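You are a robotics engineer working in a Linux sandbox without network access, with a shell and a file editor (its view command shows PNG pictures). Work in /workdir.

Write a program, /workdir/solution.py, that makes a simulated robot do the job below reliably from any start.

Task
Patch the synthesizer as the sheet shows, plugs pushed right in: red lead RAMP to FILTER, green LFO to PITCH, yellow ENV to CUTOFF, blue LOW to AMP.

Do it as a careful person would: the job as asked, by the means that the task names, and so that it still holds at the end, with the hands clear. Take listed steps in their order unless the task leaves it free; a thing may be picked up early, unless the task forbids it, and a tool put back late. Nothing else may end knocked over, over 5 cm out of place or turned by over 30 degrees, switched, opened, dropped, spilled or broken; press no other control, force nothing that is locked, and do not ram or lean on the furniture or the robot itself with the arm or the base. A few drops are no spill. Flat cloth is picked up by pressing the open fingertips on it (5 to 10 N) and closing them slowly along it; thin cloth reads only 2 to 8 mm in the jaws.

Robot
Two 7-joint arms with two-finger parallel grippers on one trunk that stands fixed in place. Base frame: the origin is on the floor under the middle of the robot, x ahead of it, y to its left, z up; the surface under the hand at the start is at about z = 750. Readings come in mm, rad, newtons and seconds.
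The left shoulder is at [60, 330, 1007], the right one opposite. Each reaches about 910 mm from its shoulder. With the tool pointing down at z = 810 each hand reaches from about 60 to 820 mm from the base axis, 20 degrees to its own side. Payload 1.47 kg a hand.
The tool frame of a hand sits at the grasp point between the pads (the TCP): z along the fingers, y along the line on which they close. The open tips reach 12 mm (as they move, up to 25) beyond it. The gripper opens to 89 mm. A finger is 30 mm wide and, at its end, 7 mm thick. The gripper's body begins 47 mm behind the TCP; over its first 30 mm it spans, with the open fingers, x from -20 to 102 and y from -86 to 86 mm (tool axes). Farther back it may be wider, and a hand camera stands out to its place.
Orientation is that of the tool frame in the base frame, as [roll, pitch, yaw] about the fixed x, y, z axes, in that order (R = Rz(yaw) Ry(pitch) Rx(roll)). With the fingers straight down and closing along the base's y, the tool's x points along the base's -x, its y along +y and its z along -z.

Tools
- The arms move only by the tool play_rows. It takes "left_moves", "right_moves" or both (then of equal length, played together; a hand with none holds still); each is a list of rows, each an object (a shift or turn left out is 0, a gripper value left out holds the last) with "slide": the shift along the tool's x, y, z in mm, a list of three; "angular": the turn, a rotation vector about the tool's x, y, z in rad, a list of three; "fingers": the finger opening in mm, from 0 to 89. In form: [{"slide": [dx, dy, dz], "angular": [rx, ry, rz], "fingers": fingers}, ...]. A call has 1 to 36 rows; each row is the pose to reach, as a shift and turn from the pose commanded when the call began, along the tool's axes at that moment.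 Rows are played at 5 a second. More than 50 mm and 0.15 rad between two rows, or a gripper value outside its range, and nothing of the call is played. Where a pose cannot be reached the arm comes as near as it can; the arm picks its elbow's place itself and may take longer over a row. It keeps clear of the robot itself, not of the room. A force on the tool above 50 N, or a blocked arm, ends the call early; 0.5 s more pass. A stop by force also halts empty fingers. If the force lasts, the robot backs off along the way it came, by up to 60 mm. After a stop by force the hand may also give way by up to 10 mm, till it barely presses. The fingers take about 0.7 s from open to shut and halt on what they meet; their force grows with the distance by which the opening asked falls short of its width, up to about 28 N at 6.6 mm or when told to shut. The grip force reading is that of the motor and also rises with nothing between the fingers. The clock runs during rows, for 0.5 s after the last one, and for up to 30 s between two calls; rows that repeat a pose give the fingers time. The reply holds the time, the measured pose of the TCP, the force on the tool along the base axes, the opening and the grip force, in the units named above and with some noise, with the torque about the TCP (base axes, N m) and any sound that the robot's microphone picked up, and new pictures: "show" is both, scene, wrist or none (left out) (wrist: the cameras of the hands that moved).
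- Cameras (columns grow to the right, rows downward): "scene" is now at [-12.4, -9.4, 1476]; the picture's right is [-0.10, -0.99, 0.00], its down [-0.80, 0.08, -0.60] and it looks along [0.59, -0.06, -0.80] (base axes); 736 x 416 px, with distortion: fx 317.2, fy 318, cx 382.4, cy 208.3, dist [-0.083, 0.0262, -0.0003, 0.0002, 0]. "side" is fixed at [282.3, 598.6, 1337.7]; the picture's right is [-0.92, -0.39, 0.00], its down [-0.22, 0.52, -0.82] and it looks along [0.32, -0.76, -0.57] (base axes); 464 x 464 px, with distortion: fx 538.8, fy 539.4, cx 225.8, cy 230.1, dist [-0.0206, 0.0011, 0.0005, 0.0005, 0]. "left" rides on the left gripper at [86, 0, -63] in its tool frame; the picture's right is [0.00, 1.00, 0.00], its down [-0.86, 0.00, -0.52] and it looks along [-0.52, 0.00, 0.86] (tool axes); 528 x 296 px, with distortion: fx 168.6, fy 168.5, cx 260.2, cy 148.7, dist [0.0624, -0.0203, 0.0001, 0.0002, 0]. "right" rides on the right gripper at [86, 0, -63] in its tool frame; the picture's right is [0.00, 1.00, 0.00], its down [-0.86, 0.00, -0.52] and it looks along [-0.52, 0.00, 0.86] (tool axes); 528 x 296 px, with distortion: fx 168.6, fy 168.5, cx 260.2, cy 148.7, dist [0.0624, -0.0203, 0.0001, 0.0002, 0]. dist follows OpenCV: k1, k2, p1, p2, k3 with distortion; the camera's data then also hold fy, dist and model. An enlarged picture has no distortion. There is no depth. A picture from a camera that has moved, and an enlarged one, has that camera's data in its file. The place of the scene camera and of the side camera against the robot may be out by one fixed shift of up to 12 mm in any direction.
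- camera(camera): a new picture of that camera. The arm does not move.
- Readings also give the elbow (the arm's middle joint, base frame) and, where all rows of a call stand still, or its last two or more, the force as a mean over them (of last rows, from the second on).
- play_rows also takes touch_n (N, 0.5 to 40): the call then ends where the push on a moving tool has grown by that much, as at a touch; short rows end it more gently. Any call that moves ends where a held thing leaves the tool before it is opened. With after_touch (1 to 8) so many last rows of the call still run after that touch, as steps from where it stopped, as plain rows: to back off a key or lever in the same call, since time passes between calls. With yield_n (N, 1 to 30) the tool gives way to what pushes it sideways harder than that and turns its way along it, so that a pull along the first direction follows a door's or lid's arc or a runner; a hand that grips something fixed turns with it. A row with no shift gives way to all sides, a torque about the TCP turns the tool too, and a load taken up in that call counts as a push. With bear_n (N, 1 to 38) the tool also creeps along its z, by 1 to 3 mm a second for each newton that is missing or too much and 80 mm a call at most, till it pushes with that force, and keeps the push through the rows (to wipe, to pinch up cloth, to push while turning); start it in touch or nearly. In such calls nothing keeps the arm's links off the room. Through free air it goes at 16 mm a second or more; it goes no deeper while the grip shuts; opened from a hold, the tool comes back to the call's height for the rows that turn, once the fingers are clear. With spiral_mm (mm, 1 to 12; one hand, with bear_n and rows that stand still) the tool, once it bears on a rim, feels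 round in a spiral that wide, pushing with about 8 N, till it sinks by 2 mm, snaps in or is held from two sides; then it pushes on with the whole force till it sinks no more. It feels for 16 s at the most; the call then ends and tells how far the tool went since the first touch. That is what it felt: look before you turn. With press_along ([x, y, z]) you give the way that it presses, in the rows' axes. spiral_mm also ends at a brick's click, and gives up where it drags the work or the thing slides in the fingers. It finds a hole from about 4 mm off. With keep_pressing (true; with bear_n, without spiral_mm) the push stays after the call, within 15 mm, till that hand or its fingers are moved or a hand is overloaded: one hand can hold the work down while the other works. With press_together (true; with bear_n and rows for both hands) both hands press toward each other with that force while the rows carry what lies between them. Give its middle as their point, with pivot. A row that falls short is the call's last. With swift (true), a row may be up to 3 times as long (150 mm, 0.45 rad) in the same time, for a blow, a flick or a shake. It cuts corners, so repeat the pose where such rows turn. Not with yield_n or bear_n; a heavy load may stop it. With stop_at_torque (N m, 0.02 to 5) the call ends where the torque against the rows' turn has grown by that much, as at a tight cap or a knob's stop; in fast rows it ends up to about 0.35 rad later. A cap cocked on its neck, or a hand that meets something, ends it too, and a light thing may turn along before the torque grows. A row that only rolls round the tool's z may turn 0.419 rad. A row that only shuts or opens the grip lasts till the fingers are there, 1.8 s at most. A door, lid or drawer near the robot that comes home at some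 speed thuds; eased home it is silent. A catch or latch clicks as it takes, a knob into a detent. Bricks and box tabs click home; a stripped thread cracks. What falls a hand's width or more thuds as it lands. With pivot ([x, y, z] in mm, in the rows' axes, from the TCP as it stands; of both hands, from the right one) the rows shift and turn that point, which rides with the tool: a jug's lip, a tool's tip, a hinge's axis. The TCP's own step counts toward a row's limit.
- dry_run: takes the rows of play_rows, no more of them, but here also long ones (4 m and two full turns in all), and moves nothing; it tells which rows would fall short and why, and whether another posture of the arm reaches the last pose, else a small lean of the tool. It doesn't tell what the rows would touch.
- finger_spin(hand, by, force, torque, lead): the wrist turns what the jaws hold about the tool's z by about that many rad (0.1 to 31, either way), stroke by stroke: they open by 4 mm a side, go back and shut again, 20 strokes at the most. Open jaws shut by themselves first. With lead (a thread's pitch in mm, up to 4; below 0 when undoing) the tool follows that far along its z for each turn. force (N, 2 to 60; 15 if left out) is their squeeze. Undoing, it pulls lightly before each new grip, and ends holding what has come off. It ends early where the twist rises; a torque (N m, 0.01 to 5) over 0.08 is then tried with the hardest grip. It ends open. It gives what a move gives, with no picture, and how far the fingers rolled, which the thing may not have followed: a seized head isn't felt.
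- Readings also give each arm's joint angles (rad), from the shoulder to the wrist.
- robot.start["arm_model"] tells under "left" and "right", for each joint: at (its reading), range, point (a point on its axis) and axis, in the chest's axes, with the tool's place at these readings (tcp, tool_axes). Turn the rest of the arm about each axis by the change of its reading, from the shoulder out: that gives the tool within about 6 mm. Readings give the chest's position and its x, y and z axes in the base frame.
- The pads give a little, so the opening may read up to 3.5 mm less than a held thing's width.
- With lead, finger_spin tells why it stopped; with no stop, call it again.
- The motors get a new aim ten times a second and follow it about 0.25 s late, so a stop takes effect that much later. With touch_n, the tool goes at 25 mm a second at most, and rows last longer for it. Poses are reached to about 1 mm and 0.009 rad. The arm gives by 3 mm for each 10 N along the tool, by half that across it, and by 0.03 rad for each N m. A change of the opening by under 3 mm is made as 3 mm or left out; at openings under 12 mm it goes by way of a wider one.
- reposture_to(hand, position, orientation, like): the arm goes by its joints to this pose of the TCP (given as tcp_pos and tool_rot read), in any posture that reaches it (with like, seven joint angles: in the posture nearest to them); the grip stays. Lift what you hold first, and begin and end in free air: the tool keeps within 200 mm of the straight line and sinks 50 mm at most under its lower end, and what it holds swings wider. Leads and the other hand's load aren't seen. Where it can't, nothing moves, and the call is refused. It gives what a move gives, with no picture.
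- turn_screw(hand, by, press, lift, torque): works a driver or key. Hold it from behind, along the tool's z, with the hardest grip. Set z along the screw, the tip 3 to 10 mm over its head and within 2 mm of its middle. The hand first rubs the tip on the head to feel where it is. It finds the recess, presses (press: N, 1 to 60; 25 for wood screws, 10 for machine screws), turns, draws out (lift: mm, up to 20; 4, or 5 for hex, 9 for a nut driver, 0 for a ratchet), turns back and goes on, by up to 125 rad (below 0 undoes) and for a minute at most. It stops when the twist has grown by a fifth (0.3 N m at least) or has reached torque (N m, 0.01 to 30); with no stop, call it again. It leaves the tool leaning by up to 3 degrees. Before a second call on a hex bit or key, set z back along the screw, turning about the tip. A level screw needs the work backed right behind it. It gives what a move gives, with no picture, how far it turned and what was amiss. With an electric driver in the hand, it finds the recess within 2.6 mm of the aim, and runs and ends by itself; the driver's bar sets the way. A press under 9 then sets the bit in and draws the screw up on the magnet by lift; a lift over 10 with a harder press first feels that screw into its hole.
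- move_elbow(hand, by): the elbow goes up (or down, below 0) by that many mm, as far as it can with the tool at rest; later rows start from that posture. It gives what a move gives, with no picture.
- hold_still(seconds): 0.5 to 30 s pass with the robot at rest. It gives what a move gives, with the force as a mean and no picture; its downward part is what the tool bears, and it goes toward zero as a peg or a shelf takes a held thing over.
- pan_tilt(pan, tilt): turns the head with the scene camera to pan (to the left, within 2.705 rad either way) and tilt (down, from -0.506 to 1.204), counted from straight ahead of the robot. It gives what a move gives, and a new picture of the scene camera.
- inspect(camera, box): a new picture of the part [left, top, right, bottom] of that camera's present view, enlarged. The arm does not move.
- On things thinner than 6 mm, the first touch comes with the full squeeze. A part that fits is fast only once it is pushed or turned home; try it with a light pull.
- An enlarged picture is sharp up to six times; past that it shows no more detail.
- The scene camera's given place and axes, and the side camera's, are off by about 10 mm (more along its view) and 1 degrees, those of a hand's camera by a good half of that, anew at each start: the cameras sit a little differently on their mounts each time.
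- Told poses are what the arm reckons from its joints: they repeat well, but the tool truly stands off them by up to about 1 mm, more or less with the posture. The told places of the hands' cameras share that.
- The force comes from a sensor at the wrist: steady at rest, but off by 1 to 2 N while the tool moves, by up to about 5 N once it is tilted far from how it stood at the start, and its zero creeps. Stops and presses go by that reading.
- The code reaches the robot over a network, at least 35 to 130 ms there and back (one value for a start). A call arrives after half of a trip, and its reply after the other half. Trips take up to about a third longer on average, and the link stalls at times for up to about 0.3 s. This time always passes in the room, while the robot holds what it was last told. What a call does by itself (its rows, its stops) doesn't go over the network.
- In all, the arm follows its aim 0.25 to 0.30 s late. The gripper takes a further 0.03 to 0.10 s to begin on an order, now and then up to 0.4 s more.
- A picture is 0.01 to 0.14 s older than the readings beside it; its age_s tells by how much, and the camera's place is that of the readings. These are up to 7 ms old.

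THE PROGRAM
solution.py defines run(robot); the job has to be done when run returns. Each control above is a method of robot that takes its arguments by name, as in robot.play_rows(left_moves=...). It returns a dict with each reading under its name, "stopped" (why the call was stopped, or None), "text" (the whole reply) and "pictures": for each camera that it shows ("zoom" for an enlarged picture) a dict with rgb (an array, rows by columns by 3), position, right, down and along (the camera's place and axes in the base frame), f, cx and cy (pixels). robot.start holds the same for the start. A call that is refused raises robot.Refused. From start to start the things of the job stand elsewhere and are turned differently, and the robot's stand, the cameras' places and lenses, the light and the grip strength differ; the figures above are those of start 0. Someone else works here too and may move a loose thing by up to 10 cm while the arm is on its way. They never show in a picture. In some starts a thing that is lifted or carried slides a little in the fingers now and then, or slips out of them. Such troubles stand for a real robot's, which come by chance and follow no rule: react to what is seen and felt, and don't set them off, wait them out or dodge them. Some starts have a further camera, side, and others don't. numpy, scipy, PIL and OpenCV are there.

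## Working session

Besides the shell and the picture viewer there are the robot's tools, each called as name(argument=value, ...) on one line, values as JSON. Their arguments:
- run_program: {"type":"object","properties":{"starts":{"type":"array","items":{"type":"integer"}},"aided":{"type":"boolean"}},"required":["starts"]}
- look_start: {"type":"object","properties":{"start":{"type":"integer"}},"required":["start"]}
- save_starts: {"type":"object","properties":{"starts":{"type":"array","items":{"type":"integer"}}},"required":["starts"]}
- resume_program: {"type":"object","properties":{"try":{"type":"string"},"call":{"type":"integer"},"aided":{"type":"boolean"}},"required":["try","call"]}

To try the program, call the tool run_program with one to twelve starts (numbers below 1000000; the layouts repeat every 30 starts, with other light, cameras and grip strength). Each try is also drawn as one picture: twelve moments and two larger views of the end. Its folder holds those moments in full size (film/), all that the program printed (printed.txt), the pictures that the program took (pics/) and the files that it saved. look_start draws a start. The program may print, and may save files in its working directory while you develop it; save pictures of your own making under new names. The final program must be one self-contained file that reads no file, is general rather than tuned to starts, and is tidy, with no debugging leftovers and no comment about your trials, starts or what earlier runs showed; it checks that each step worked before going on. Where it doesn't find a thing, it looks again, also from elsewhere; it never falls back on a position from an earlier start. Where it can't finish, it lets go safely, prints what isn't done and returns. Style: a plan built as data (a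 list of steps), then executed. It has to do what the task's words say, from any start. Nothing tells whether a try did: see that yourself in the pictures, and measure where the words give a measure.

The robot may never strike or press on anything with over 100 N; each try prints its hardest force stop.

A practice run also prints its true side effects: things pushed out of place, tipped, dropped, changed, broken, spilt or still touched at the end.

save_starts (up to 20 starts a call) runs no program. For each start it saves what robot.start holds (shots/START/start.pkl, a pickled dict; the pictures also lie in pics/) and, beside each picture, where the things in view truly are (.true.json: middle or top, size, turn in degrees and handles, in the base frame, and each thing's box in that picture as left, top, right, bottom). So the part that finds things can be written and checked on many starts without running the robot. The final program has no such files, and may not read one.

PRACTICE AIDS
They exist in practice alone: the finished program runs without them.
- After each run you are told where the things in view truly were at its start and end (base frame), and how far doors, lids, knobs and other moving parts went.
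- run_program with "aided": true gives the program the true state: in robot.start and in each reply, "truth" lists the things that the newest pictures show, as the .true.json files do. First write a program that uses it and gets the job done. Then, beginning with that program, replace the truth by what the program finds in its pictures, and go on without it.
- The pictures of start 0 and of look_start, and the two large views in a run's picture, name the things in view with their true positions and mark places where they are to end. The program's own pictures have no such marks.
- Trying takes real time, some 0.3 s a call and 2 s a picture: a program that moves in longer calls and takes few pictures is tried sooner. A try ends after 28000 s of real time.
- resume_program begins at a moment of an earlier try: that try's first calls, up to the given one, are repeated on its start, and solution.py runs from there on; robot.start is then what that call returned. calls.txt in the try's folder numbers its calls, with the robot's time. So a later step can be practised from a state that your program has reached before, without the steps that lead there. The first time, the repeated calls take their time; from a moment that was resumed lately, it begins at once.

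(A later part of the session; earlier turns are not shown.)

View /workdir/tmp/m.png

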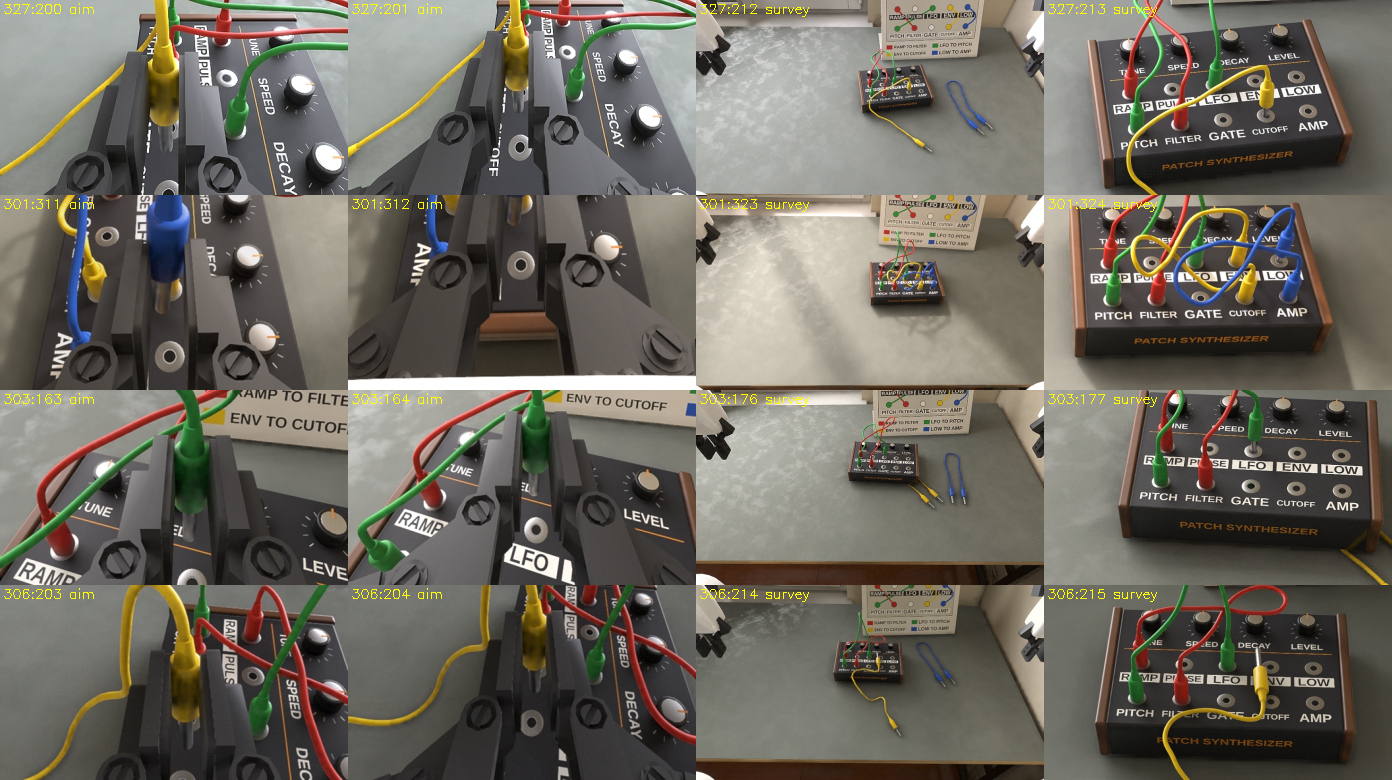

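```bash
cd /workdir; cmp solution.py tmp/sol_046.py && echo same; grep -n "_hook\|open(\|pickle\|truth" solution.py; awk 'length>120' solution.py | wc -l; diff tmp/sol_042.py solution.py
```

```text
same
0
152a153,157
> def apart(plug, other):
>     """Whether two sightings cannot be of the same plug."""
>     return dist(middle(plug), middle(other)) > 2 * RADIUS - 1
> 
> 
572a578
>     JACK = (9.2, 0.6), (4.8, 1.0), (3.4, -0.5)  # radius and shade of the washer, the rim and the hole
579,580c585,586
<             ring = np.hypot(x - jack[0], y - jack[1])
<             face[(ring > 3.8) & (ring < 9.2)] = 0.6
---
>             for radius, shade in self.JACK:
>                 face[np.hypot(x - jack[0], y - jack[1]) < radius] = shade
852c858
<         if all(dist(middle(plug), middle(other)) > 13 for _, other in plugs):
---
>         if all(apart(plug, other) for _, other in plugs):
858c864
<     """The places where points of one colour form a single straight cord, each with the cord's direction."""
---
>     """The places where points of one colour form a cord, each with its direction and whether it is bent or doubled."""
862,863c868,869
<         if spread[1] < 2.2 ** 2 and spread[2] > 6.0 ** 2:
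<             yield near.mean(0), axes[:, 2]
---
>         if spread[1] < 3.4 ** 2 and spread[2] > 6.0 ** 2:
>             yield near.mean(0), axes[:, 2], spread[1] > 2.2 ** 2
1098a1105,1113
> def plug_beside(silhouettes, spotted, plug):
>     """The lead's other plug, in a list, if several views agree that it is among the spotted ones."""
>     def likeness(other):
>         return np.mean([silhouette.likeness(other) for silhouette in silhouettes])
> 
>     likely = [other for other in spotted if apart(other, plug) and likeness(other) > LIKE_A_PLUG]
>     return sorted(likely, key=likeness)[-1:]
> 
> 
1386c1401
<         spotted = [(dist(middle(plug), middle(seen)), plug) for silhouette in silhouettes
---
>         spotted = [plug for silhouette in silhouettes
1388c1403
<         guesses = [plug for _, plug in sorted(spotted + [(25.0, seen)], key=lambda item: item[0])]
---
>         guesses = sorted(spotted + [seen], key=lambda plug: 25.0 if plug is seen else dist(middle(plug), middle(seen)))
1390,1391c1405,1406
<         others = [other for other in bench.loose[colour] if other is not seen]
<         bench.loose[colour] = others + [plug]
---
>         others = [other for other in bench.loose[colour] if other is not seen and apart(other, plug)]
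>         bench.loose[colour] = others + [plug] + ([] if move.tied else plug_beside(silhouettes, spotted, plug))
1461a1477
>             self.misses.clear()
1474c1490
<         for point, along in (strand for colour in colours for strand in strands(points[colour])):
---
>         for point, along, unclear in (strand for colour in colours for strand in strands(points[colour])):
1483c1499
<                     ways.append((off / 15 + 4 * crowded + max(6 - gap, 0) / 2, pos, rot, plug))
---
>                     ways.append((off / 15 + 4 * crowded + 6 * unclear + max(6 - gap, 0) / 2, pos, rot, plug))
1800c1816
< ATTEMPTS = 12
---
> ATTEMPTS = 16
```

run_program(starts=[1050,1051,1052,1053,1054,1055,1056,1057,1058,1059,1060,1061], aided=false)

```text
start 1050: the program ran to its end; ended at 768 s after 319 calls; force stops 0; side effects: none; picture: runs/047_start1050/film.png
truly, at the start (base frame, mm): red patch lead middle [630.0, 198.0, 753.0]; red plug middle [500.0, 211.0, 757.0], turned 94.0 degrees; red plug middle [502.0, 170.0, 757.0], turned 94.0 degrees; green patch lead middle [491.0, 71.0, 753.0]; green plug middle [379.0, 50.0, 757.0], turned 89.0 degrees; green plug middle [378.0, 8.0, 757.0], turned 89.0 degrees; yellow patch lead middle [658.0, -267.0, 753.0]; yellow plug middle [530.0, -249.0, 757.0], turned 90.0 degrees; yellow plug middle [530.0, -291.0, 757.0], turned 90.0 degrees; blue patch lead middle [694.0, -401.0, 753.0]; blue plug middle [571.0, -355.0, 757.0], turned 78.0 degrees; blue plug middle [562.0, -396.0, 757.0], turned 79.0 degrees; synthesizer tune knob middle [580.0, -8.0, 814.0], turned to 135.0 degrees (shut 0.0, open 270.0); synthesizer speed knob middle [581.0, -64.0, 814.0], turned to 135.0 degrees (shut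 0.0, open 270.0); synthesizer level knob middle [581.0, -176.0, 814.0], turned to 135.0 degrees (shut 0.0, open 270.0); patch synthesizer middle [525.0, -92.0, 779.0], turned -90.0 degrees
truly, at the end (base frame, mm): red patch lead middle [533.0, -75.0, 903.0]; red plug middle [477.0, -47.0, 813.0], turned -11.0 degrees; red plug middle [524.0, -2.0, 813.0], turned 50.0 degrees; green patch lead middle [547.0, -45.0, 877.0]; green plug middle [476.0, -2.0, 813.0], turned 7.0 degrees; green plug middle [525.0, -92.0, 813.0], turned 163.0 degrees; yellow patch lead middle [487.0, -74.0, 891.0]; yellow plug middle [525.0, -137.0, 813.0], turned 121.0 degrees; yellow plug middle [477.0, -137.0, 813.0], turned -170.0 degrees; blue patch lead middle [513.0, -121.0, 900.0]; blue plug middle [477.0, -182.0, 813.0], turned -167.0 degrees; blue plug middle [525.0, -182.0, 813.0], turned -71.0 degrees; synthesizer level knob middle [581.0, -176.0, 814.0], turned to 135.0 degrees (shut 0.0, open 270.0)
truly, parts that move: synthesizer tune knob turns from 0 (shut) to 270 (open) degrees: 135 at the start, 135 to 135 on the way, 135 at the end; synthesizer speed knob turns from 0 (shut) to 270 (open) degrees: 135 at the start, 135 to 135 on the way, 135 at the end; synthesizer level knob turns from 0 (shut) to 270 (open) degrees: 135 at the start, 135 to 135 on the way, 135 at the end; synthesizer decay knob turns from 0 (shut) to 270 (open) degrees: 135 at the start, 135 to 135 on the way, 135 at the end
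The synthesizer is patched.

start 1051: the program ran to its end; ended at 735 s after 325 calls; force stops 0; side effects: none; picture: runs/047_start1051/film.png
truly, at the start (base frame, mm): red patch lead middle [504.0, 188.0, 753.0]; red plug middle [387.0, 127.0, 757.0], turned 127.0 degrees; red plug middle [412.0, 94.0, 757.0], turned 127.0 degrees; green patch lead middle [766.0, 59.0, 753.0]; green plug middle [637.0, 87.0, 757.0], turned 87.0 degrees; green plug middle [635.0, 45.0, 757.0], turned 87.0 degrees; yellow patch lead middle [513.0, -323.0, 753.0]; yellow plug middle [399.0, -257.0, 757.0], turned 69.0 degrees; yellow plug middle [384.0, -296.0, 757.0], turned 69.0 degrees; blue patch lead middle [647.0, -471.0, 753.0]; blue plug middle [527.0, -416.0, 757.0], turned 74.0 degrees; blue plug middle [516.0, -456.0, 757.0], turned 74.0 degrees; synthesizer tune knob middle [592.0, -54.0, 814.0], turned to 135.0 degrees (shut 0.0, open 270.0); synthesizer level knob middle [597.0, -221.0, 814.0], turned to 135.0 degrees (shut 0.0, open 270.0); synthesizer speed knob middle [594.0, -110.0, 814.0], turned to 135.0 degrees (shut 0.0, open 270.0); synthesizer decay knob middle [596.0, -166.0, 814.0], turned to 135.0 degrees (shut 0.0, open 270.0)
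truly, at the end (base frame, mm): red patch lead middle [556.0, -120.0, 879.0]; red plug middle [536.0, -49.0, 813.0], turned -100.0 degrees; red plug middle [490.0, -96.0, 813.0], turned -1.0 degrees; green patch lead middle [572.0, -86.0, 899.0]; green plug middle [488.0, -51.0, 813.0], turned -11.0 degrees; green plug middle [539.0, -139.0, 813.0], turned 165.0 degrees; yellow patch lead middle [529.0, -123.0, 898.0]; yellow plug middle [492.0, -186.0, 813.0], turned 179.0 degrees; yellow plug middle [540.0, -184.0, 813.0], turned -72.0 degrees; blue patch lead middle [508.0, -163.0, 893.0]; blue plug middle [542.0, -229.0, 813.0], turned 112.0 degrees; blue plug middle [494.0, -231.0, 813.0], turned -157.0 degrees; synthesizer level knob middle [597.0, -221.0, 814.0], turned to 135.0 degrees (shut 0.0, open 270.0); synthesizer decay knob middle [596.0, -166.0, 814.0], turned to 135.0 degrees (shut 0.0, open 270.0)
truly, parts that move: synthesizer tune knob turns from 0 (shut) to 270 (open) degrees: 135 at the start, 135 to 135 on the way, 135 at the end; synthesizer level knob turns from 0 (shut) to 270 (open) degrees: 135 at the start, 135 to 135 on the way, 135 at the end; synthesizer speed knob turns from 0 (shut) to 270 (open) degrees: 135 at the start, 135 to 135 on the way, 135 at the end; synthesizer decay knob turns from 0 (shut) to 270 (open) degrees: 135 at the start, 135 to 135 on the way, 135 at the end
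The synthesizer is patched.

start 1052: the program ran to its end; ended at 818 s after 335 calls; force stops 0; side effects: none; picture: runs/047_start1052/film.png
truly, at the start (base frame, mm): red patch lead middle [563.0, 264.0, 753.0]; red plug middle [431.0, 262.0, 757.0], turned 101.0 degrees; red plug middle [439.0, 220.0, 757.0], turned 101.0 degrees; green patch lead middle [769.0, 203.0, 753.0]; green plug middle [644.0, 242.0, 757.0], turned 82.0 degrees; green plug middle [638.0, 201.0, 757.0], turned 82.0 degrees; yellow patch lead middle [728.0, -166.0, 761.0]; yellow plug middle [598.0, -143.0, 757.0], turned 93.0 degrees; yellow plug middle [601.0, -187.0, 757.0], turned 94.0 degrees; blue patch lead middle [584.0, -158.0, 753.0]; blue plug middle [463.0, -208.0, 757.0], turned 122.0 degrees; blue plug middle [485.0, -244.0, 757.0], turned 122.0 degrees; synthesizer level knob middle [664.0, -64.0, 814.0], turned to 135.0 degrees (shut 0.0, open 270.0); synthesizer tune knob middle [666.0, 104.0, 814.0], turned to 135.0 degrees (shut 0.0, open 270.0); synthesizer decay knob middle [665.0, -8.0, 814.0], turned to 135.0 degrees (shut 0.0, open 270.0); patch synthesizer middle [609.0, 20.0, 779.0], turned -91.0 degrees
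truly, at the end (base frame, mm): red patch lead middle [640.0, 73.0, 900.0]; red plug middle [610.0, 111.0, 813.0], turned -96.0 degrees; red plug middle [561.0, 67.0, 813.0], turned -1.0 degrees; green patch lead middle [640.0, 58.0, 896.0]; green plug middle [562.0, 112.0, 813.0], turned 0.0 degrees; green plug middle [608.0, 21.0, 813.0], turned 151.0 degrees; yellow patch lead middle [576.0, 43.0, 890.0]; yellow plug middle [608.0, -24.0, 813.0], turned 105.0 degrees; yellow plug middle [560.0, -23.0, 813.0], turned -165.0 degrees; blue patch lead middle [593.0, -2.0, 895.0]; blue plug middle [607.0, -69.0, 813.0], turned 154.0 degrees; blue plug middle [559.0, -68.0, 813.0], turned -180.0 degrees
truly, parts that move: synthesizer level knob turns from 0 (shut) to 270 (open) degrees: 135 at the start, 135 to 135 on the way, 135 at the end; synthesizer tune knob turns from 0 (shut) to 270 (open) degrees: 135 at the start, 135 to 135 on the way, 135 at the end; synthesizer decay knob turns from 0 (shut) to 270 (open) degrees: 135 at the start, 135 to 135 on the way, 135 at the end; synthesizer speed knob turns from 0 (shut) to 270 (open) degrees: 135 at the start, 135 to 135 on the way, 135 at the end
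The synthesizer is patched.

start 1053: the program ran to its end; ended at 807 s after 335 calls; force stops 0; side effects: none; picture: runs/047_start1053/film.png
truly, at the start (base frame, mm): red patch lead middle [575.0, 212.0, 753.0]; red plug middle [445.0, 235.0, 757.0], turned 89.0 degrees; red plug middle [445.0, 193.0, 757.0], turned 89.0 degrees; green patch lead middle [593.0, 127.0, 753.0]; green plug middle [475.0, 151.0, 757.0], turned 72.0 degrees; green plug middle [462.0, 111.0, 757.0], turned 72.0 degrees; yellow patch lead middle [563.0, -115.0, 753.0]; yellow plug middle [444.0, -172.0, 757.0], turned 124.0 degrees; yellow plug middle [467.0, -206.0, 757.0], turned 124.0 degrees; blue patch lead middle [596.0, -297.0, 753.0]; blue plug middle [469.0, -264.0, 757.0], turned 85.0 degrees; blue plug middle [465.0, -306.0, 757.0], turned 85.0 degrees; synthesizer tune knob middle [670.0, 54.0, 814.0], turned to 135.0 degrees (shut 0.0, open 270.0); synthesizer speed knob middle [666.0, -2.0, 814.0], turned to 135.0 degrees (shut 0.0, open 270.0); patch synthesizer middle [608.0, -25.0, 779.0], turned -94.0 degrees; synthesizer decay knob middle [662.0, -58.0, 814.0], turned to 135.0 degrees (shut 0.0, open 270.0)
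truly, at the end (base frame, mm): red patch lead middle [632.0, -9.0, 874.0]; red plug middle [563.0, 24.0, 813.0], turned 6.0 degrees; red plug middle [614.0, 65.0, 813.0], turned 43.0 degrees; green patch lead middle [638.0, 38.0, 898.0]; green plug middle [566.0, 68.0, 813.0], turned 3.0 degrees; green plug middle [607.0, -25.0, 813.0], turned 158.0 degrees; yellow patch lead middle [632.0, -49.0, 900.0]; yellow plug middle [604.0, -70.0, 813.0], turned 133.0 degrees; yellow plug middle [556.0, -66.0, 813.0], turned -173.0 degrees; blue patch lead middle [619.0, -60.0, 888.0]; blue plug middle [601.0, -114.0, 813.0], turned 122.0 degrees; blue plug middle [553.0, -111.0, 813.0], turned -176.0 degrees
truly, parts that move: synthesizer tune knob turns from 0 (shut) to 270 (open) degrees: 135 at the start, 135 to 135 on the way, 135 at the end; synthesizer speed knob turns from 0 (shut) to 270 (open) degrees: 135 at the start, 135 to 135 on the way, 135 at the end; synthesizer decay knob turns from 0 (shut) to 270 (open) degrees: 135 at the start, 135 to 135 on the way, 135 at the end; synthesizer level knob turns from 0 (shut) to 270 (open) degrees: 135 at the start, 135 to 135 on the way, 135 at the end
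The synthesizer is patched.

start 1054: the program ran to its end; ended at 744 s after 322 calls; force stops 0; side effects: none; picture: runs/047_start1054/film.png
truly, at the start (base frame, mm): red patch lead middle [608.0, 323.0, 753.0]; red plug middle [476.0, 315.0, 757.0], turned 103.0 degrees; red plug middle [486.0, 274.0, 757.0], turned 103.0 degrees; green patch lead middle [615.0, 201.0, 753.0]; green plug middle [486.0, 227.0, 757.0], turned 88.0 degrees; green plug middle [484.0, 185.0, 757.0], turned 88.0 degrees; yellow patch lead middle [661.0, -166.0, 753.0]; yellow plug middle [536.0, -146.0, 757.0], turned 88.0 degrees; yellow plug middle [534.0, -188.0, 757.0], turned 88.0 degrees; blue patch lead middle [520.0, -304.0, 753.0]; blue plug middle [410.0, -232.0, 757.0], turned 66.0 degrees; blue plug middle [393.0, -270.0, 757.0], turned 66.0 degrees; synthesizer level knob middle [595.0, -70.0, 814.0], turned to 135.0 degrees (shut 0.0, open 270.0); synthesizer decay knob middle [602.0, -14.0, 814.0], turned to 135.0 degrees (shut 0.0, open 270.0); patch synthesizer middle [549.0, 20.0, 779.0], turned -97.0 degrees; synthesizer speed knob middle [608.0, 41.0, 814.0], turned to 135.0 degrees (shut 0.0, open 270.0)
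truly, at the end (base frame, mm): red patch lead middle [564.0, 73.0, 924.0]; red plug middle [507.0, 70.0, 813.0], turned -7.0 degrees; red plug middle [560.0, 109.0, 813.0], turned 51.0 degrees; green patch lead middle [570.0, 54.0, 922.0]; green plug middle [512.0, 115.0, 813.0], turned -6.0 degrees; green plug middle [549.0, 20.0, 813.0], turned 141.0 degrees; yellow patch lead middle [510.0, 40.0, 891.0]; yellow plug middle [544.0, -25.0, 813.0], turned 125.0 degrees; yellow plug middle [497.0, -19.0, 813.0], turned -168.0 degrees; blue patch lead middle [530.0, -6.0, 900.0]; blue plug middle [491.0, -64.0, 813.0], turned -165.0 degrees; blue plug middle [539.0, -70.0, 813.0], turned -91.0 degrees
truly, parts that move: synthesizer level knob turns from 0 (shut) to 270 (open) degrees: 135 at the start, 135 to 135 on the way, 135 at the end; synthesizer decay knob turns from 0 (shut) to 270 (open) degrees: 135 at the start, 135 to 135 on the way, 135 at the end; synthesizer speed knob turns from 0 (shut) to 270 (open) degrees: 135 at the start, 135 to 135 on the way, 135 at the end; synthesizer tune knob turns from 0 (shut) to 270 (open) degrees: 135 at the start, 135 to 135 on the way, 135 at the end
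The synthesizer is patched.

start 1055: the program ran to its end; ended at 812 s after 344 calls; force stops 1, the hardest at 50 N; side effects: none; picture: runs/047_start1055/film.png
truly, at the start (base frame, mm): red patch lead middle [623.0, 289.0, 753.0]; red plug middle [494.0, 316.0, 757.0], turned 87.0 degrees; red plug middle [492.0, 274.0, 757.0], turned 87.0 degrees; green patch lead middle [610.0, 141.0, 753.0]; green plug middle [481.0, 117.0, 757.0], turned 109.0 degrees; green plug middle [495.0, 78.0, 757.0], turned 110.0 degrees; yellow patch lead middle [631.0, -131.0, 753.0]; yellow plug middle [501.0, -97.0, 757.0], turned 93.0 degrees; yellow plug middle [504.0, -139.0, 757.0], turned 94.0 degrees; blue patch lead middle [736.0, -340.0, 753.0]; blue plug middle [627.0, -267.0, 757.0], turned 65.0 degrees; blue plug middle [609.0, -306.0, 757.0], turned 66.0 degrees; synthesizer tune knob middle [738.0, 95.0, 814.0], turned to 135.0 degrees (shut 0.0, open 270.0); patch synthesizer middle [672.0, 19.0, 779.0], turned -97.0 degrees; synthesizer speed knob middle [731.0, 39.0, 814.0], turned to 135.0 degrees (shut 0.0, open 270.0); synthesizer decay knob middle [724.0, -16.0, 814.0], turned to 135.0 degrees (shut 0.0, open 270.0)
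truly, at the end (base frame, mm): red patch lead middle [625.0, 64.0, 839.0]; red plug middle [683.0, 108.0, 813.0], turned -98.0 degrees; red plug middle [629.0, 70.0, 813.0], turned 11.0 degrees; green patch lead middle [649.0, 56.0, 933.0]; green plug middle [671.0, 19.0, 813.0], turned 21.0 degrees; green plug middle [636.0, 114.0, 813.0], turned 12.0 degrees; yellow patch lead middle [675.0, 36.0, 889.0]; yellow plug middle [617.0, -20.0, 813.0], turned -172.0 degrees; yellow plug middle [665.0, -26.0, 813.0], turned -82.0 degrees; blue patch lead middle [665.0, -9.0, 892.0]; blue plug middle [611.0, -64.0, 813.0], turned 179.0 degrees; blue plug middle [659.0, -70.0, 813.0], turned -115.0 degrees
truly, parts that move: synthesizer tune knob turns from 0 (shut) to 270 (open) degrees: 135 at the start, 135 to 135 on the way, 135 at the end; synthesizer speed knob turns from 0 (shut) to 270 (open) degrees: 135 at the start, 135 to 135 on the way, 135 at the end; synthesizer decay knob turns from 0 (shut) to 270 (open) degrees: 135 at the start, 135 to 135 on the way, 135 at the end; synthesizer level knob turns from 0 (shut) to 270 (open) degrees: 135 at the start, 135 to 135 on the way, 135 at the end
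The synthesizer is patched.

start 1056: the program ran to its end; ended at 816 s after 352 calls; force stops 0; side effects: none; picture: runs/047_start1056/film.png
truly, at the start (base frame, mm): red patch lead middle [593.0, 251.0, 753.0]; red plug middle [462.0, 240.0, 757.0], turned 104.0 degrees; red plug middle [473.0, 199.0, 757.0], turned 104.0 degrees; green patch lead middle [694.0, 230.0, 755.0]; green plug middle [561.0, 251.0, 757.0], turned 90.0 degrees; green plug middle [567.0, 207.0, 757.0], turned 88.0 degrees; yellow patch lead middle [758.0, -165.0, 760.0]; yellow plug middle [662.0, -151.0, 757.0], turned 77.0 degrees; yellow plug middle [652.0, -193.0, 757.0], turned 77.0 degrees; blue patch lead middle [669.0, -241.0, 753.0]; blue plug middle [539.0, -265.0, 757.0], turned 109.0 degrees; blue plug middle [553.0, -305.0, 757.0], turned 109.0 degrees; synthesizer tune knob middle [666.0, 93.0, 814.0], turned to 135.0 degrees (shut 0.0, open 270.0); patch synthesizer middle [608.0, 10.0, 779.0], turned -91.0 degrees; synthesizer speed knob middle [665.0, 37.0, 814.0], turned to 135.0 degrees (shut 0.0, open 270.0); synthesizer level knob middle [662.0, -75.0, 814.0], turned to 135.0 degrees (shut 0.0, open 270.0)
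truly, at the end (base frame, mm): red patch lead middle [624.0, 20.0, 862.0]; red plug middle [561.0, 56.0, 813.0], turned 4.0 degrees; red plug middle [610.0, 100.0, 813.0], turned 53.0 degrees; green patch lead middle [581.0, 34.0, 931.0]; green plug middle [608.0, 10.0, 813.0], turned 19.0 degrees; green plug middle [562.0, 101.0, 813.0], turned 15.0 degrees; yellow patch lead middle [571.0, 11.0, 873.0]; yellow plug middle [559.0, -34.0, 813.0], turned 162.0 degrees; yellow plug middle [607.0, -35.0, 813.0], turned -119.0 degrees; blue patch lead middle [561.0, -18.0, 896.0]; blue plug middle [606.0, -80.0, 813.0], turned 108.0 degrees; blue plug middle [558.0, -79.0, 813.0], turned -174.0 degrees
truly, parts that move: synthesizer tune knob turns from 0 (shut) to 270 (open) degrees: 135 at the start, 135 to 135 on the way, 135 at the end; synthesizer speed knob turns from 0 (shut) to 270 (open) degrees: 135 at the start, 135 to 135 on the way, 135 at the end; synthesizer level knob turns from 0 (shut) to 270 (open) degrees: 135 at the start, 135 to 135 on the way, 135 at the end; synthesizer decay knob turns from 0 (shut) to 270 (open) degrees: 135 at the start, 135 to 135 on the way, 135 at the end
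The synthesizer is patched.

start 1057: the program ran to its end; ended at 832 s after 338 calls; force stops 0; side effects: none; picture: runs/047_start1057/film.png
truly, at the start (base frame, mm): red patch lead middle [505.0, 252.0, 753.0]; red plug middle [378.0, 215.0, 757.0], turned 115.0 degrees; red plug middle [396.0, 177.0, 757.0], turned 115.0 degrees; green patch lead middle [715.0, 144.0, 753.0]; green plug middle [590.0, 183.0, 757.0], turned 81.0 degrees; green plug middle [583.0, 142.0, 757.0], turned 81.0 degrees; yellow patch lead middle [516.0, -129.0, 753.0]; yellow plug middle [393.0, -83.0, 757.0], turned 79.0 degrees; yellow plug middle [384.0, -124.0, 757.0], turned 79.0 degrees; blue patch lead middle [548.0, -207.0, 753.0]; blue plug middle [417.0, -201.0, 757.0], turned 97.0 degrees; blue plug middle [421.0, -242.0, 757.0], turned 97.0 degrees; synthesizer tune knob middle [621.0, 63.0, 814.0], turned to 135.0 degrees (shut 0.0, open 270.0); synthesizer speed knob middle [624.0, 8.0, 814.0], turned to 135.0 degrees (shut 0.0, open 270.0); patch synthesizer middle [570.0, -23.0, 779.0], turned -87.0 degrees; synthesizer decay knob middle [627.0, -48.0, 814.0], turned to 135.0 degrees (shut 0.0, open 270.0)
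truly, at the end (base frame, mm): red patch lead middle [542.0, 100.0, 831.0]; red plug middle [564.0, 68.0, 813.0], turned -78.0 degrees; red plug middle [518.0, 20.0, 813.0], turned 1.0 degrees; green patch lead middle [604.0, 37.0, 886.0]; green plug middle [516.0, 65.0, 813.0], turned -16.0 degrees; green plug middle [568.0, -22.0, 813.0], turned 172.0 degrees; yellow patch lead middle [577.0, -32.0, 917.0]; yellow plug middle [571.0, -67.0, 813.0], turned 121.0 degrees; yellow plug middle [523.0, -70.0, 813.0], turned -172.0 degrees; blue patch lead middle [540.0, -47.0, 892.0]; blue plug middle [573.0, -112.0, 813.0], turned 135.0 degrees; blue plug middle [525.0, -114.0, 813.0], turned -164.0 degrees
truly, parts that move: synthesizer tune knob turns from 0 (shut) to 270 (open) degrees: 135 at the start, 135 to 135 on the way, 135 at the end; synthesizer speed knob turns from 0 (shut) to 270 (open) degrees: 135 at the start, 135 to 135 on the way, 135 at the end; synthesizer decay knob turns from 0 (shut) to 270 (open) degrees: 135 at the start, 135 to 135 on the way, 135 at the end; synthesizer level knob turns from 0 (shut) to 270 (open) degrees: 135 at the start, 135 to 135 on the way, 135 at the end
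The synthesizer is patched.

start 1058: the program ran to its end; ended at 746 s after 323 calls; force stops 0; side effects: none; picture: runs/047_start1058/film.png
truly, at the start (base frame, mm): red patch lead middle [724.0, 246.0, 753.0]; red plug middle [594.0, 226.0, 757.0], turned 108.0 degrees; red plug middle [607.0, 186.0, 757.0], turned 108.0 degrees; green patch lead middle [622.0, 122.0, 753.0]; green plug middle [497.0, 164.0, 757.0], turned 80.0 degrees; green plug middle [490.0, 123.0, 757.0], turned 80.0 degrees; yellow patch lead middle [675.0, -263.0, 753.0]; yellow plug middle [549.0, -242.0, 757.0], turned 91.0 degrees; yellow plug middle [550.0, -284.0, 757.0], turned 91.0 degrees; blue patch lead middle [702.0, -391.0, 753.0]; blue plug middle [626.0, -339.0, 757.0], turned 61.0 degrees; blue plug middle [605.0, -375.0, 757.0], turned 61.0 degrees; synthesizer tune knob middle [583.0, 10.0, 814.0], turned to 135.0 degrees (shut 0.0, open 270.0); synthesizer speed knob middle [586.0, -46.0, 814.0], turned to 135.0 degrees (shut 0.0, open 270.0); synthesizer level knob middle [590.0, -158.0, 814.0], turned to 135.0 degrees (shut 0.0, open 270.0); patch synthesizer middle [531.0, -76.0, 779.0], turned -88.0 degrees
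truly, at the end (base frame, mm): red patch lead middle [549.0, -24.0, 915.0]; red plug middle [481.0, -33.0, 813.0], turned 7.0 degrees; red plug middle [527.0, 14.0, 813.0], turned 48.0 degrees; green patch lead middle [558.0, -40.0, 907.0]; green plug middle [479.0, 12.0, 813.0], turned -6.0 degrees; green plug middle [531.0, -76.0, 813.0], turned 163.0 degrees; yellow patch lead middle [501.0, -61.0, 893.0]; yellow plug middle [533.0, -121.0, 813.0], turned 125.0 degrees; yellow plug middle [485.0, -123.0, 813.0], turned -165.0 degrees; blue patch lead middle [495.0, -157.0, 889.0]; blue plug middle [535.0, -166.0, 813.0], turned -165.0 degrees; blue plug middle [487.0, -168.0, 813.0], turned -167.0 degrees; synthesizer level knob middle [590.0, -158.0, 814.0], turned to 135.0 degrees (shut 0.0, open 270.0)
truly, parts that move: synthesizer tune knob turns from 0 (shut) to 270 (open) degrees: 135 at the start, 135 to 135 on the way, 135 at the end; synthesizer speed knob turns from 0 (shut) to 270 (open) degrees: 135 at the start, 135 to 135 on the way, 135 at the end; synthesizer level knob turns from 0 (shut) to 270 (open) degrees: 135 at the start, 135 to 135 on the way, 135 at the end; synthesizer decay knob turns from 0 (shut) to 270 (open) degrees: 135 at the start, 135 to 135 on the way, 135 at the end
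The synthesizer is patched.

start 1059: the program ran to its end; ended at 782 s after 336 calls; force stops 0; side effects: none; picture: runs/047_start1059/film.png
truly, at the start (base frame, mm): red patch lead middle [598.0, 424.0, 753.0]; red plug middle [471.0, 390.0, 757.0], turned 114.0 degrees; red plug middle [488.0, 352.0, 757.0], turned 114.0 degrees; green patch lead middle [594.0, 344.0, 753.0]; green plug middle [476.0, 284.0, 757.0], turned 126.0 degrees; green plug middle [501.0, 251.0, 757.0], turned 126.0 degrees; yellow patch lead middle [551.0, -28.0, 753.0]; yellow plug middle [422.0, -6.0, 757.0], turned 90.0 degrees; yellow plug middle [421.0, -48.0, 757.0], turned 90.0 degrees; blue patch lead middle [625.0, -139.0, 753.0]; blue plug middle [493.0, -136.0, 757.0], turned 98.0 degrees; blue plug middle [499.0, -178.0, 757.0], turned 98.0 degrees; synthesizer level knob middle [649.0, -12.0, 814.0], turned to 135.0 degrees (shut 0.0, open 270.0); synthesizer tune knob middle [657.0, 156.0, 814.0], turned to 135.0 degrees (shut 0.0, open 270.0); synthesizer decay knob middle [651.0, 44.0, 814.0], turned to 135.0 degrees (shut 0.0, open 270.0); patch synthesizer middle [597.0, 75.0, 779.0], turned -93.0 degrees
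truly, at the end (base frame, mm): red patch lead middle [636.0, 132.0, 892.0]; red plug middle [550.0, 122.0, 813.0], turned 0.0 degrees; red plug middle [599.0, 165.0, 813.0], turned 48.0 degrees; green patch lead middle [635.0, 122.0, 894.0]; green plug middle [552.0, 167.0, 813.0], turned 11.0 degrees; green plug middle [596.0, 75.0, 813.0], turned 152.0 degrees; yellow patch lead middle [591.0, 95.0, 895.0]; yellow plug middle [546.0, 32.0, 813.0], turned -170.0 degrees; yellow plug middle [594.0, 30.0, 813.0], turned -124.0 degrees; blue patch lead middle [563.0, 52.0, 895.0]; blue plug middle [592.0, -15.0, 813.0], turned 120.0 degrees; blue plug middle [544.0, -13.0, 813.0], turned -161.0 degrees
truly, parts that move: synthesizer level knob turns from 0 (shut) to 270 (open) degrees: 135 at the start, 135 to 135 on the way, 135 at the end; synthesizer tune knob turns from 0 (shut) to 270 (open) degrees: 135 at the start, 135 to 135 on the way, 135 at the end; synthesizer decay knob turns from 0 (shut) to 270 (open) degrees: 135 at the start, 135 to 135 on the way, 135 at the end; synthesizer speed knob turns from 0 (shut) to 270 (open) degrees: 135 at the start, 135 to 135 on the way, 135 at the end
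The synthesizer is patched.

start 1060: the program ran to its end; ended at 743 s after 332 calls; force stops 0; side effects: none; picture: runs/047_start1060/film.png
truly, at the start (base frame, mm): red patch lead middle [690.0, 247.0, 753.0]; red plug middle [572.0, 305.0, 757.0], turned 73.0 degrees; red plug middle [560.0, 265.0, 757.0], turned 73.0 degrees; green patch lead middle [561.0, 132.0, 753.0]; green plug middle [437.0, 174.0, 757.0], turned 80.0 degrees; green plug middle [430.0, 133.0, 757.0], turned 80.0 degrees; yellow patch lead middle [683.0, -207.0, 753.0]; yellow plug middle [562.0, -188.0, 757.0], turned 101.0 degrees; yellow plug middle [570.0, -229.0, 757.0], turned 101.0 degrees; blue patch lead middle [583.0, -369.0, 753.0]; blue plug middle [466.0, -311.0, 757.0], turned 73.0 degrees; blue plug middle [453.0, -351.0, 757.0], turned 73.0 degrees; synthesizer tune knob middle [634.0, 57.0, 814.0], turned to 135.0 degrees (shut 0.0, open 270.0); synthesizer level knob middle [629.0, -110.0, 814.0], turned to 135.0 degrees (shut 0.0, open 270.0); synthesizer speed knob middle [632.0, 1.0, 814.0], turned to 135.0 degrees (shut 0.0, open 270.0); patch synthesizer middle [575.0, -25.0, 779.0], turned -92.0 degrees
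truly, at the end (base frame, mm): red patch lead middle [596.0, 8.0, 907.0]; red plug middle [529.0, 21.0, 813.0], turned 1.0 degrees; red plug middle [578.0, 65.0, 813.0], turned 120.0 degrees; green patch lead middle [606.0, 11.0, 894.0]; green plug middle [575.0, -25.0, 813.0], turned 6.0 degrees; green plug middle [530.0, 66.0, 813.0], turned -1.0 degrees; yellow patch lead middle [596.0, -56.0, 897.0]; yellow plug middle [574.0, -70.0, 813.0], turned 103.0 degrees; yellow plug middle [526.0, -69.0, 813.0], turned -171.0 degrees; blue patch lead middle [561.0, -52.0, 899.0]; blue plug middle [525.0, -114.0, 813.0], turned -164.0 degrees; blue plug middle [573.0, -115.0, 813.0], turned -91.0 degrees
truly, parts that move: synthesizer tune knob turns from 0 (shut) to 270 (open) degrees: 135 at the start, 135 to 135 on the way, 135 at the end; synthesizer level knob turns from 0 (shut) to 270 (open) degrees: 135 at the start, 135 to 135 on the way, 135 at the end; synthesizer speed knob turns from 0 (shut) to 270 (open) degrees: 135 at the start, 135 to 135 on the way, 135 at the end; synthesizer decay knob turns from 0 (shut) to 270 (open) degrees: 135 at the start, 135 to 135 on the way, 135 at the end
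The synthesizer is patched.

start 1061: the program ran to its end; ended at 741 s after 343 calls; force stops 0; side effects: none; picture: runs/047_start1061/film.png
truly, at the start (base frame, mm): red patch lead middle [712.0, 278.0, 753.0]; red plug middle [582.0, 259.0, 757.0], turned 107.0 degrees; red plug middle [595.0, 219.0, 757.0], turned 107.0 degrees; green patch lead middle [799.0, 139.0, 753.0]; green plug middle [671.0, 171.0, 757.0], turned 85.0 degrees; green plug middle [668.0, 129.0, 757.0], turned 85.0 degrees; yellow patch lead middle [685.0, -209.0, 754.0]; yellow plug middle [555.0, -191.0, 757.0], turned 92.0 degrees; yellow plug middle [554.0, -221.0, 757.0], turned 88.0 degrees; blue patch lead middle [705.0, -251.0, 754.0]; blue plug middle [577.0, -280.0, 757.0], turned 108.0 degrees; blue plug middle [593.0, -319.0, 757.0], turned 113.0 degrees; synthesizer tune knob middle [687.0, 46.0, 814.0], turned to 135.0 degrees (shut 0.0, open 270.0); synthesizer speed knob middle [684.0, -10.0, 814.0], turned to 135.0 degrees (shut 0.0, open 270.0); patch synthesizer middle [626.0, -35.0, 779.0], turned -93.0 degrees; synthesizer decay knob middle [681.0, -66.0, 814.0], turned to 135.0 degrees (shut 0.0, open 270.0)
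truly, at the end (base frame, mm): red patch lead middle [641.0, 82.0, 842.0]; red plug middle [581.0, 13.0, 813.0], turned 6.0 degrees; red plug middle [631.0, 55.0, 813.0], turned 88.0 degrees; green patch lead middle [663.0, 18.0, 904.0]; green plug middle [583.0, 58.0, 813.0], turned 0.0 degrees; green plug middle [626.0, -35.0, 813.0], turned 160.0 degrees; yellow patch lead middle [605.0, -10.0, 886.0]; yellow plug middle [624.0, -80.0, 813.0], turned 117.0 degrees; yellow plug middle [576.0, -77.0, 813.0], turned 171.0 degrees; blue patch lead middle [611.0, -59.0, 893.0]; blue plug middle [573.0, -122.0, 813.0], turned -118.0 degrees; blue plug middle [621.0, -125.0, 813.0], turned -97.0 degrees
truly, parts that move: synthesizer tune knob turns from 0 (shut) to 270 (open) degrees: 135 at the start, 135 to 135 on the way, 135 at the end; synthesizer speed knob turns from 0 (shut) to 270 (open) degrees: 135 at the start, 135 to 135 on the way, 135 at the end; synthesizer decay knob turns from 0 (shut) to 270 (open) degrees: 135 at the start, 135 to 135 on the way, 135 at the end; synthesizer level knob turns from 0 (shut) to 270 (open) degrees: 135 at the start, 135 to 135 on the way, 135 at the end
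The synthesizer is patched.
```

```bash
cd /workdir; cmp solution.py tmp/sol_046.py && echo same; wc -l solution.py; ls runs | tail -15; ls runs/047_start1055; grep -n -i "stop\|force" runs/047_start1055/calls.txt | head -40
```

```text
same
1841 solution.py
046_start351
046_start381
046_start411
047_start1050
047_start1051
047_start1052
047_start1053
047_start1054
047_start1055
047_start1056
047_start1057
047_start1058
047_start1059
047_start1060
047_start1061
calls.txt
film
film.png
pics
printed.txt
solution.py
```

```bash
cd /workdir; cat runs/047_start1055/printed.txt; grep -n "open(\|np.load\|imread\|imwrite\|pickle\|truth\|start [0-9]\|trial\|debug" solution.py | head
```

```text
The synthesizer is patched.
```

View /workdir/runs/047_start1055/film.png

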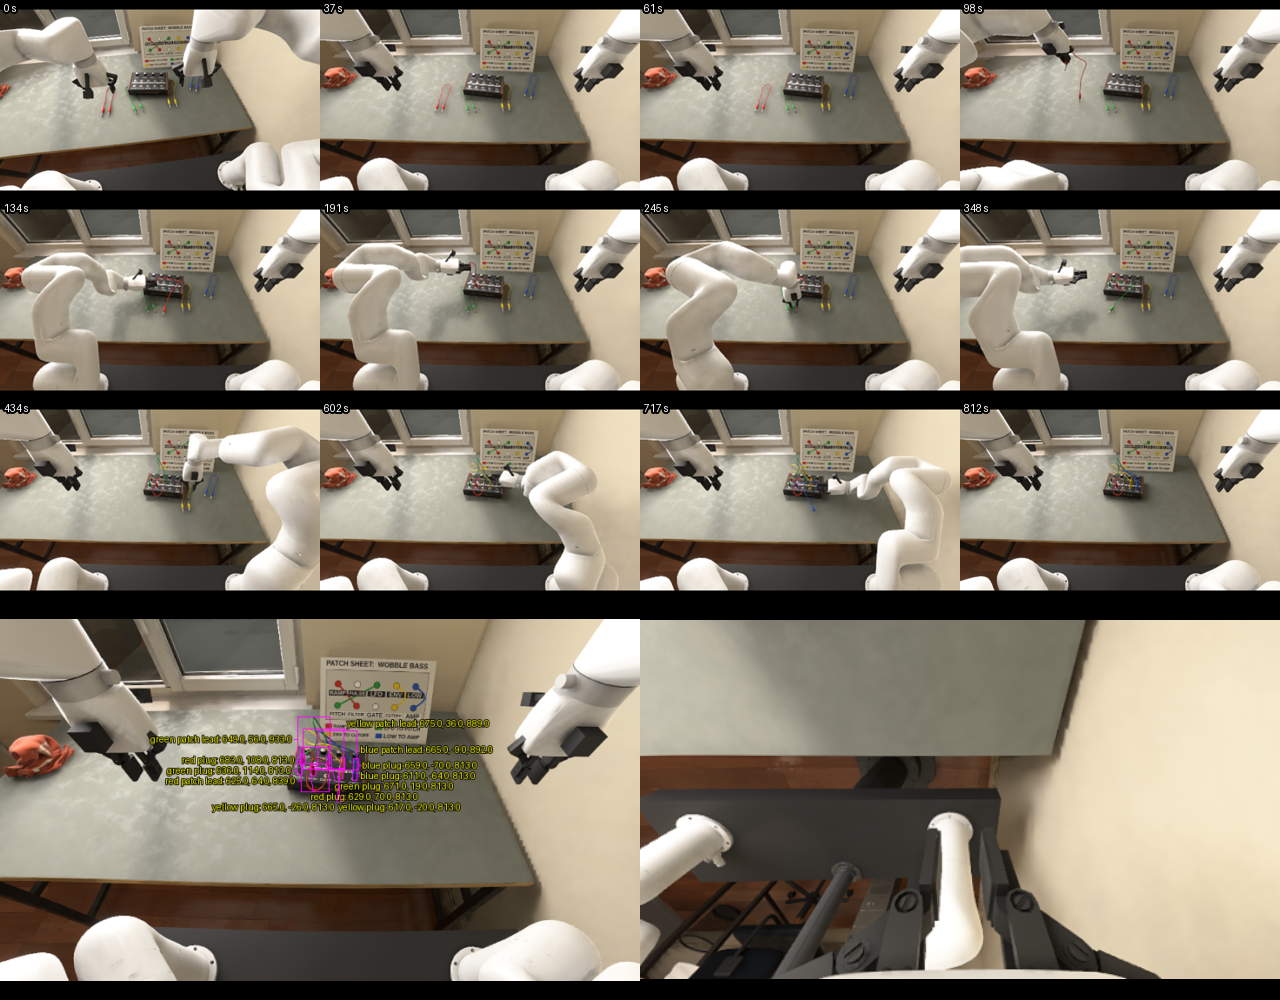

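```bash
cd /workdir; wc -l runs/047_start1055/calls.txt; cut -c1-200 runs/047_start1055/calls.txt | head -30; ls runs/047_start1055/film; for d in runs/047_*; do echo $d $(wc -l < $d/calls.txt) "$(cat $d/printed.txt | tr '\n' '|')"; done
```

```text
344 runs/047_start1055/calls.txt
1 1.8 s play_rows
2 6.1 s reposture_to
3 6.9 s play_rows
4 8.7 s play_rows
5 11.2 s reposture_to
6 13.3 s reposture_to
7 14.1 s play_rows
8 15.3 s pan_tilt
9 15.4 s inspect
10 17.4 s inspect
11 22.1 s reposture_to
12 22.9 s play_rows
13 22.9 s inspect
14 25.1 s reposture_to
15 25.9 s play_rows
16 25.9 s inspect
17 30.7 s reposture_to
18 31.5 s play_rows
19 31.6 s inspect
20 34.3 s play_rows
21 37.0 s reposture_to
22 37.9 s play_rows
23 41.6 s reposture_to
24 42.4 s play_rows
25 42.5 s inspect
26 45.0 s reposture_to
27 45.9 s play_rows
28 45.9 s inspect
29 50.0 s reposture_to
30 50.8 s play_rows
00_0s.png
01_37s.png
02_61s.png
03_98s.png
04_134s.png
05_191s.png
06_245s.png
07_348s.png
08_434s.png
09_602s.png
10_717s.png
11_812s.png
runs/047_start1050 319 The synthesizer is patched.|
runs/047_start1051 325 The synthesizer is patched.|
runs/047_start1052 335 The synthesizer is patched.|
runs/047_start1053 335 The synthesizer is patched.|
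runs/047_start1054 322 The synthesizer is patched.|
runs/047_start1055 344 The synthesizer is patched.|
runs/047_start1056 352 The synthesizer is patched.|
runs/047_start1057 338 The synthesizer is patched.|
runs/047_start1058 322 The synthesizer is patched.|
runs/047_start1059 335 The synthesizer is patched.|
runs/047_start1060 332 The synthesizer is patched.|
runs/047_start1061 342 The synthesizer is patched.|
```

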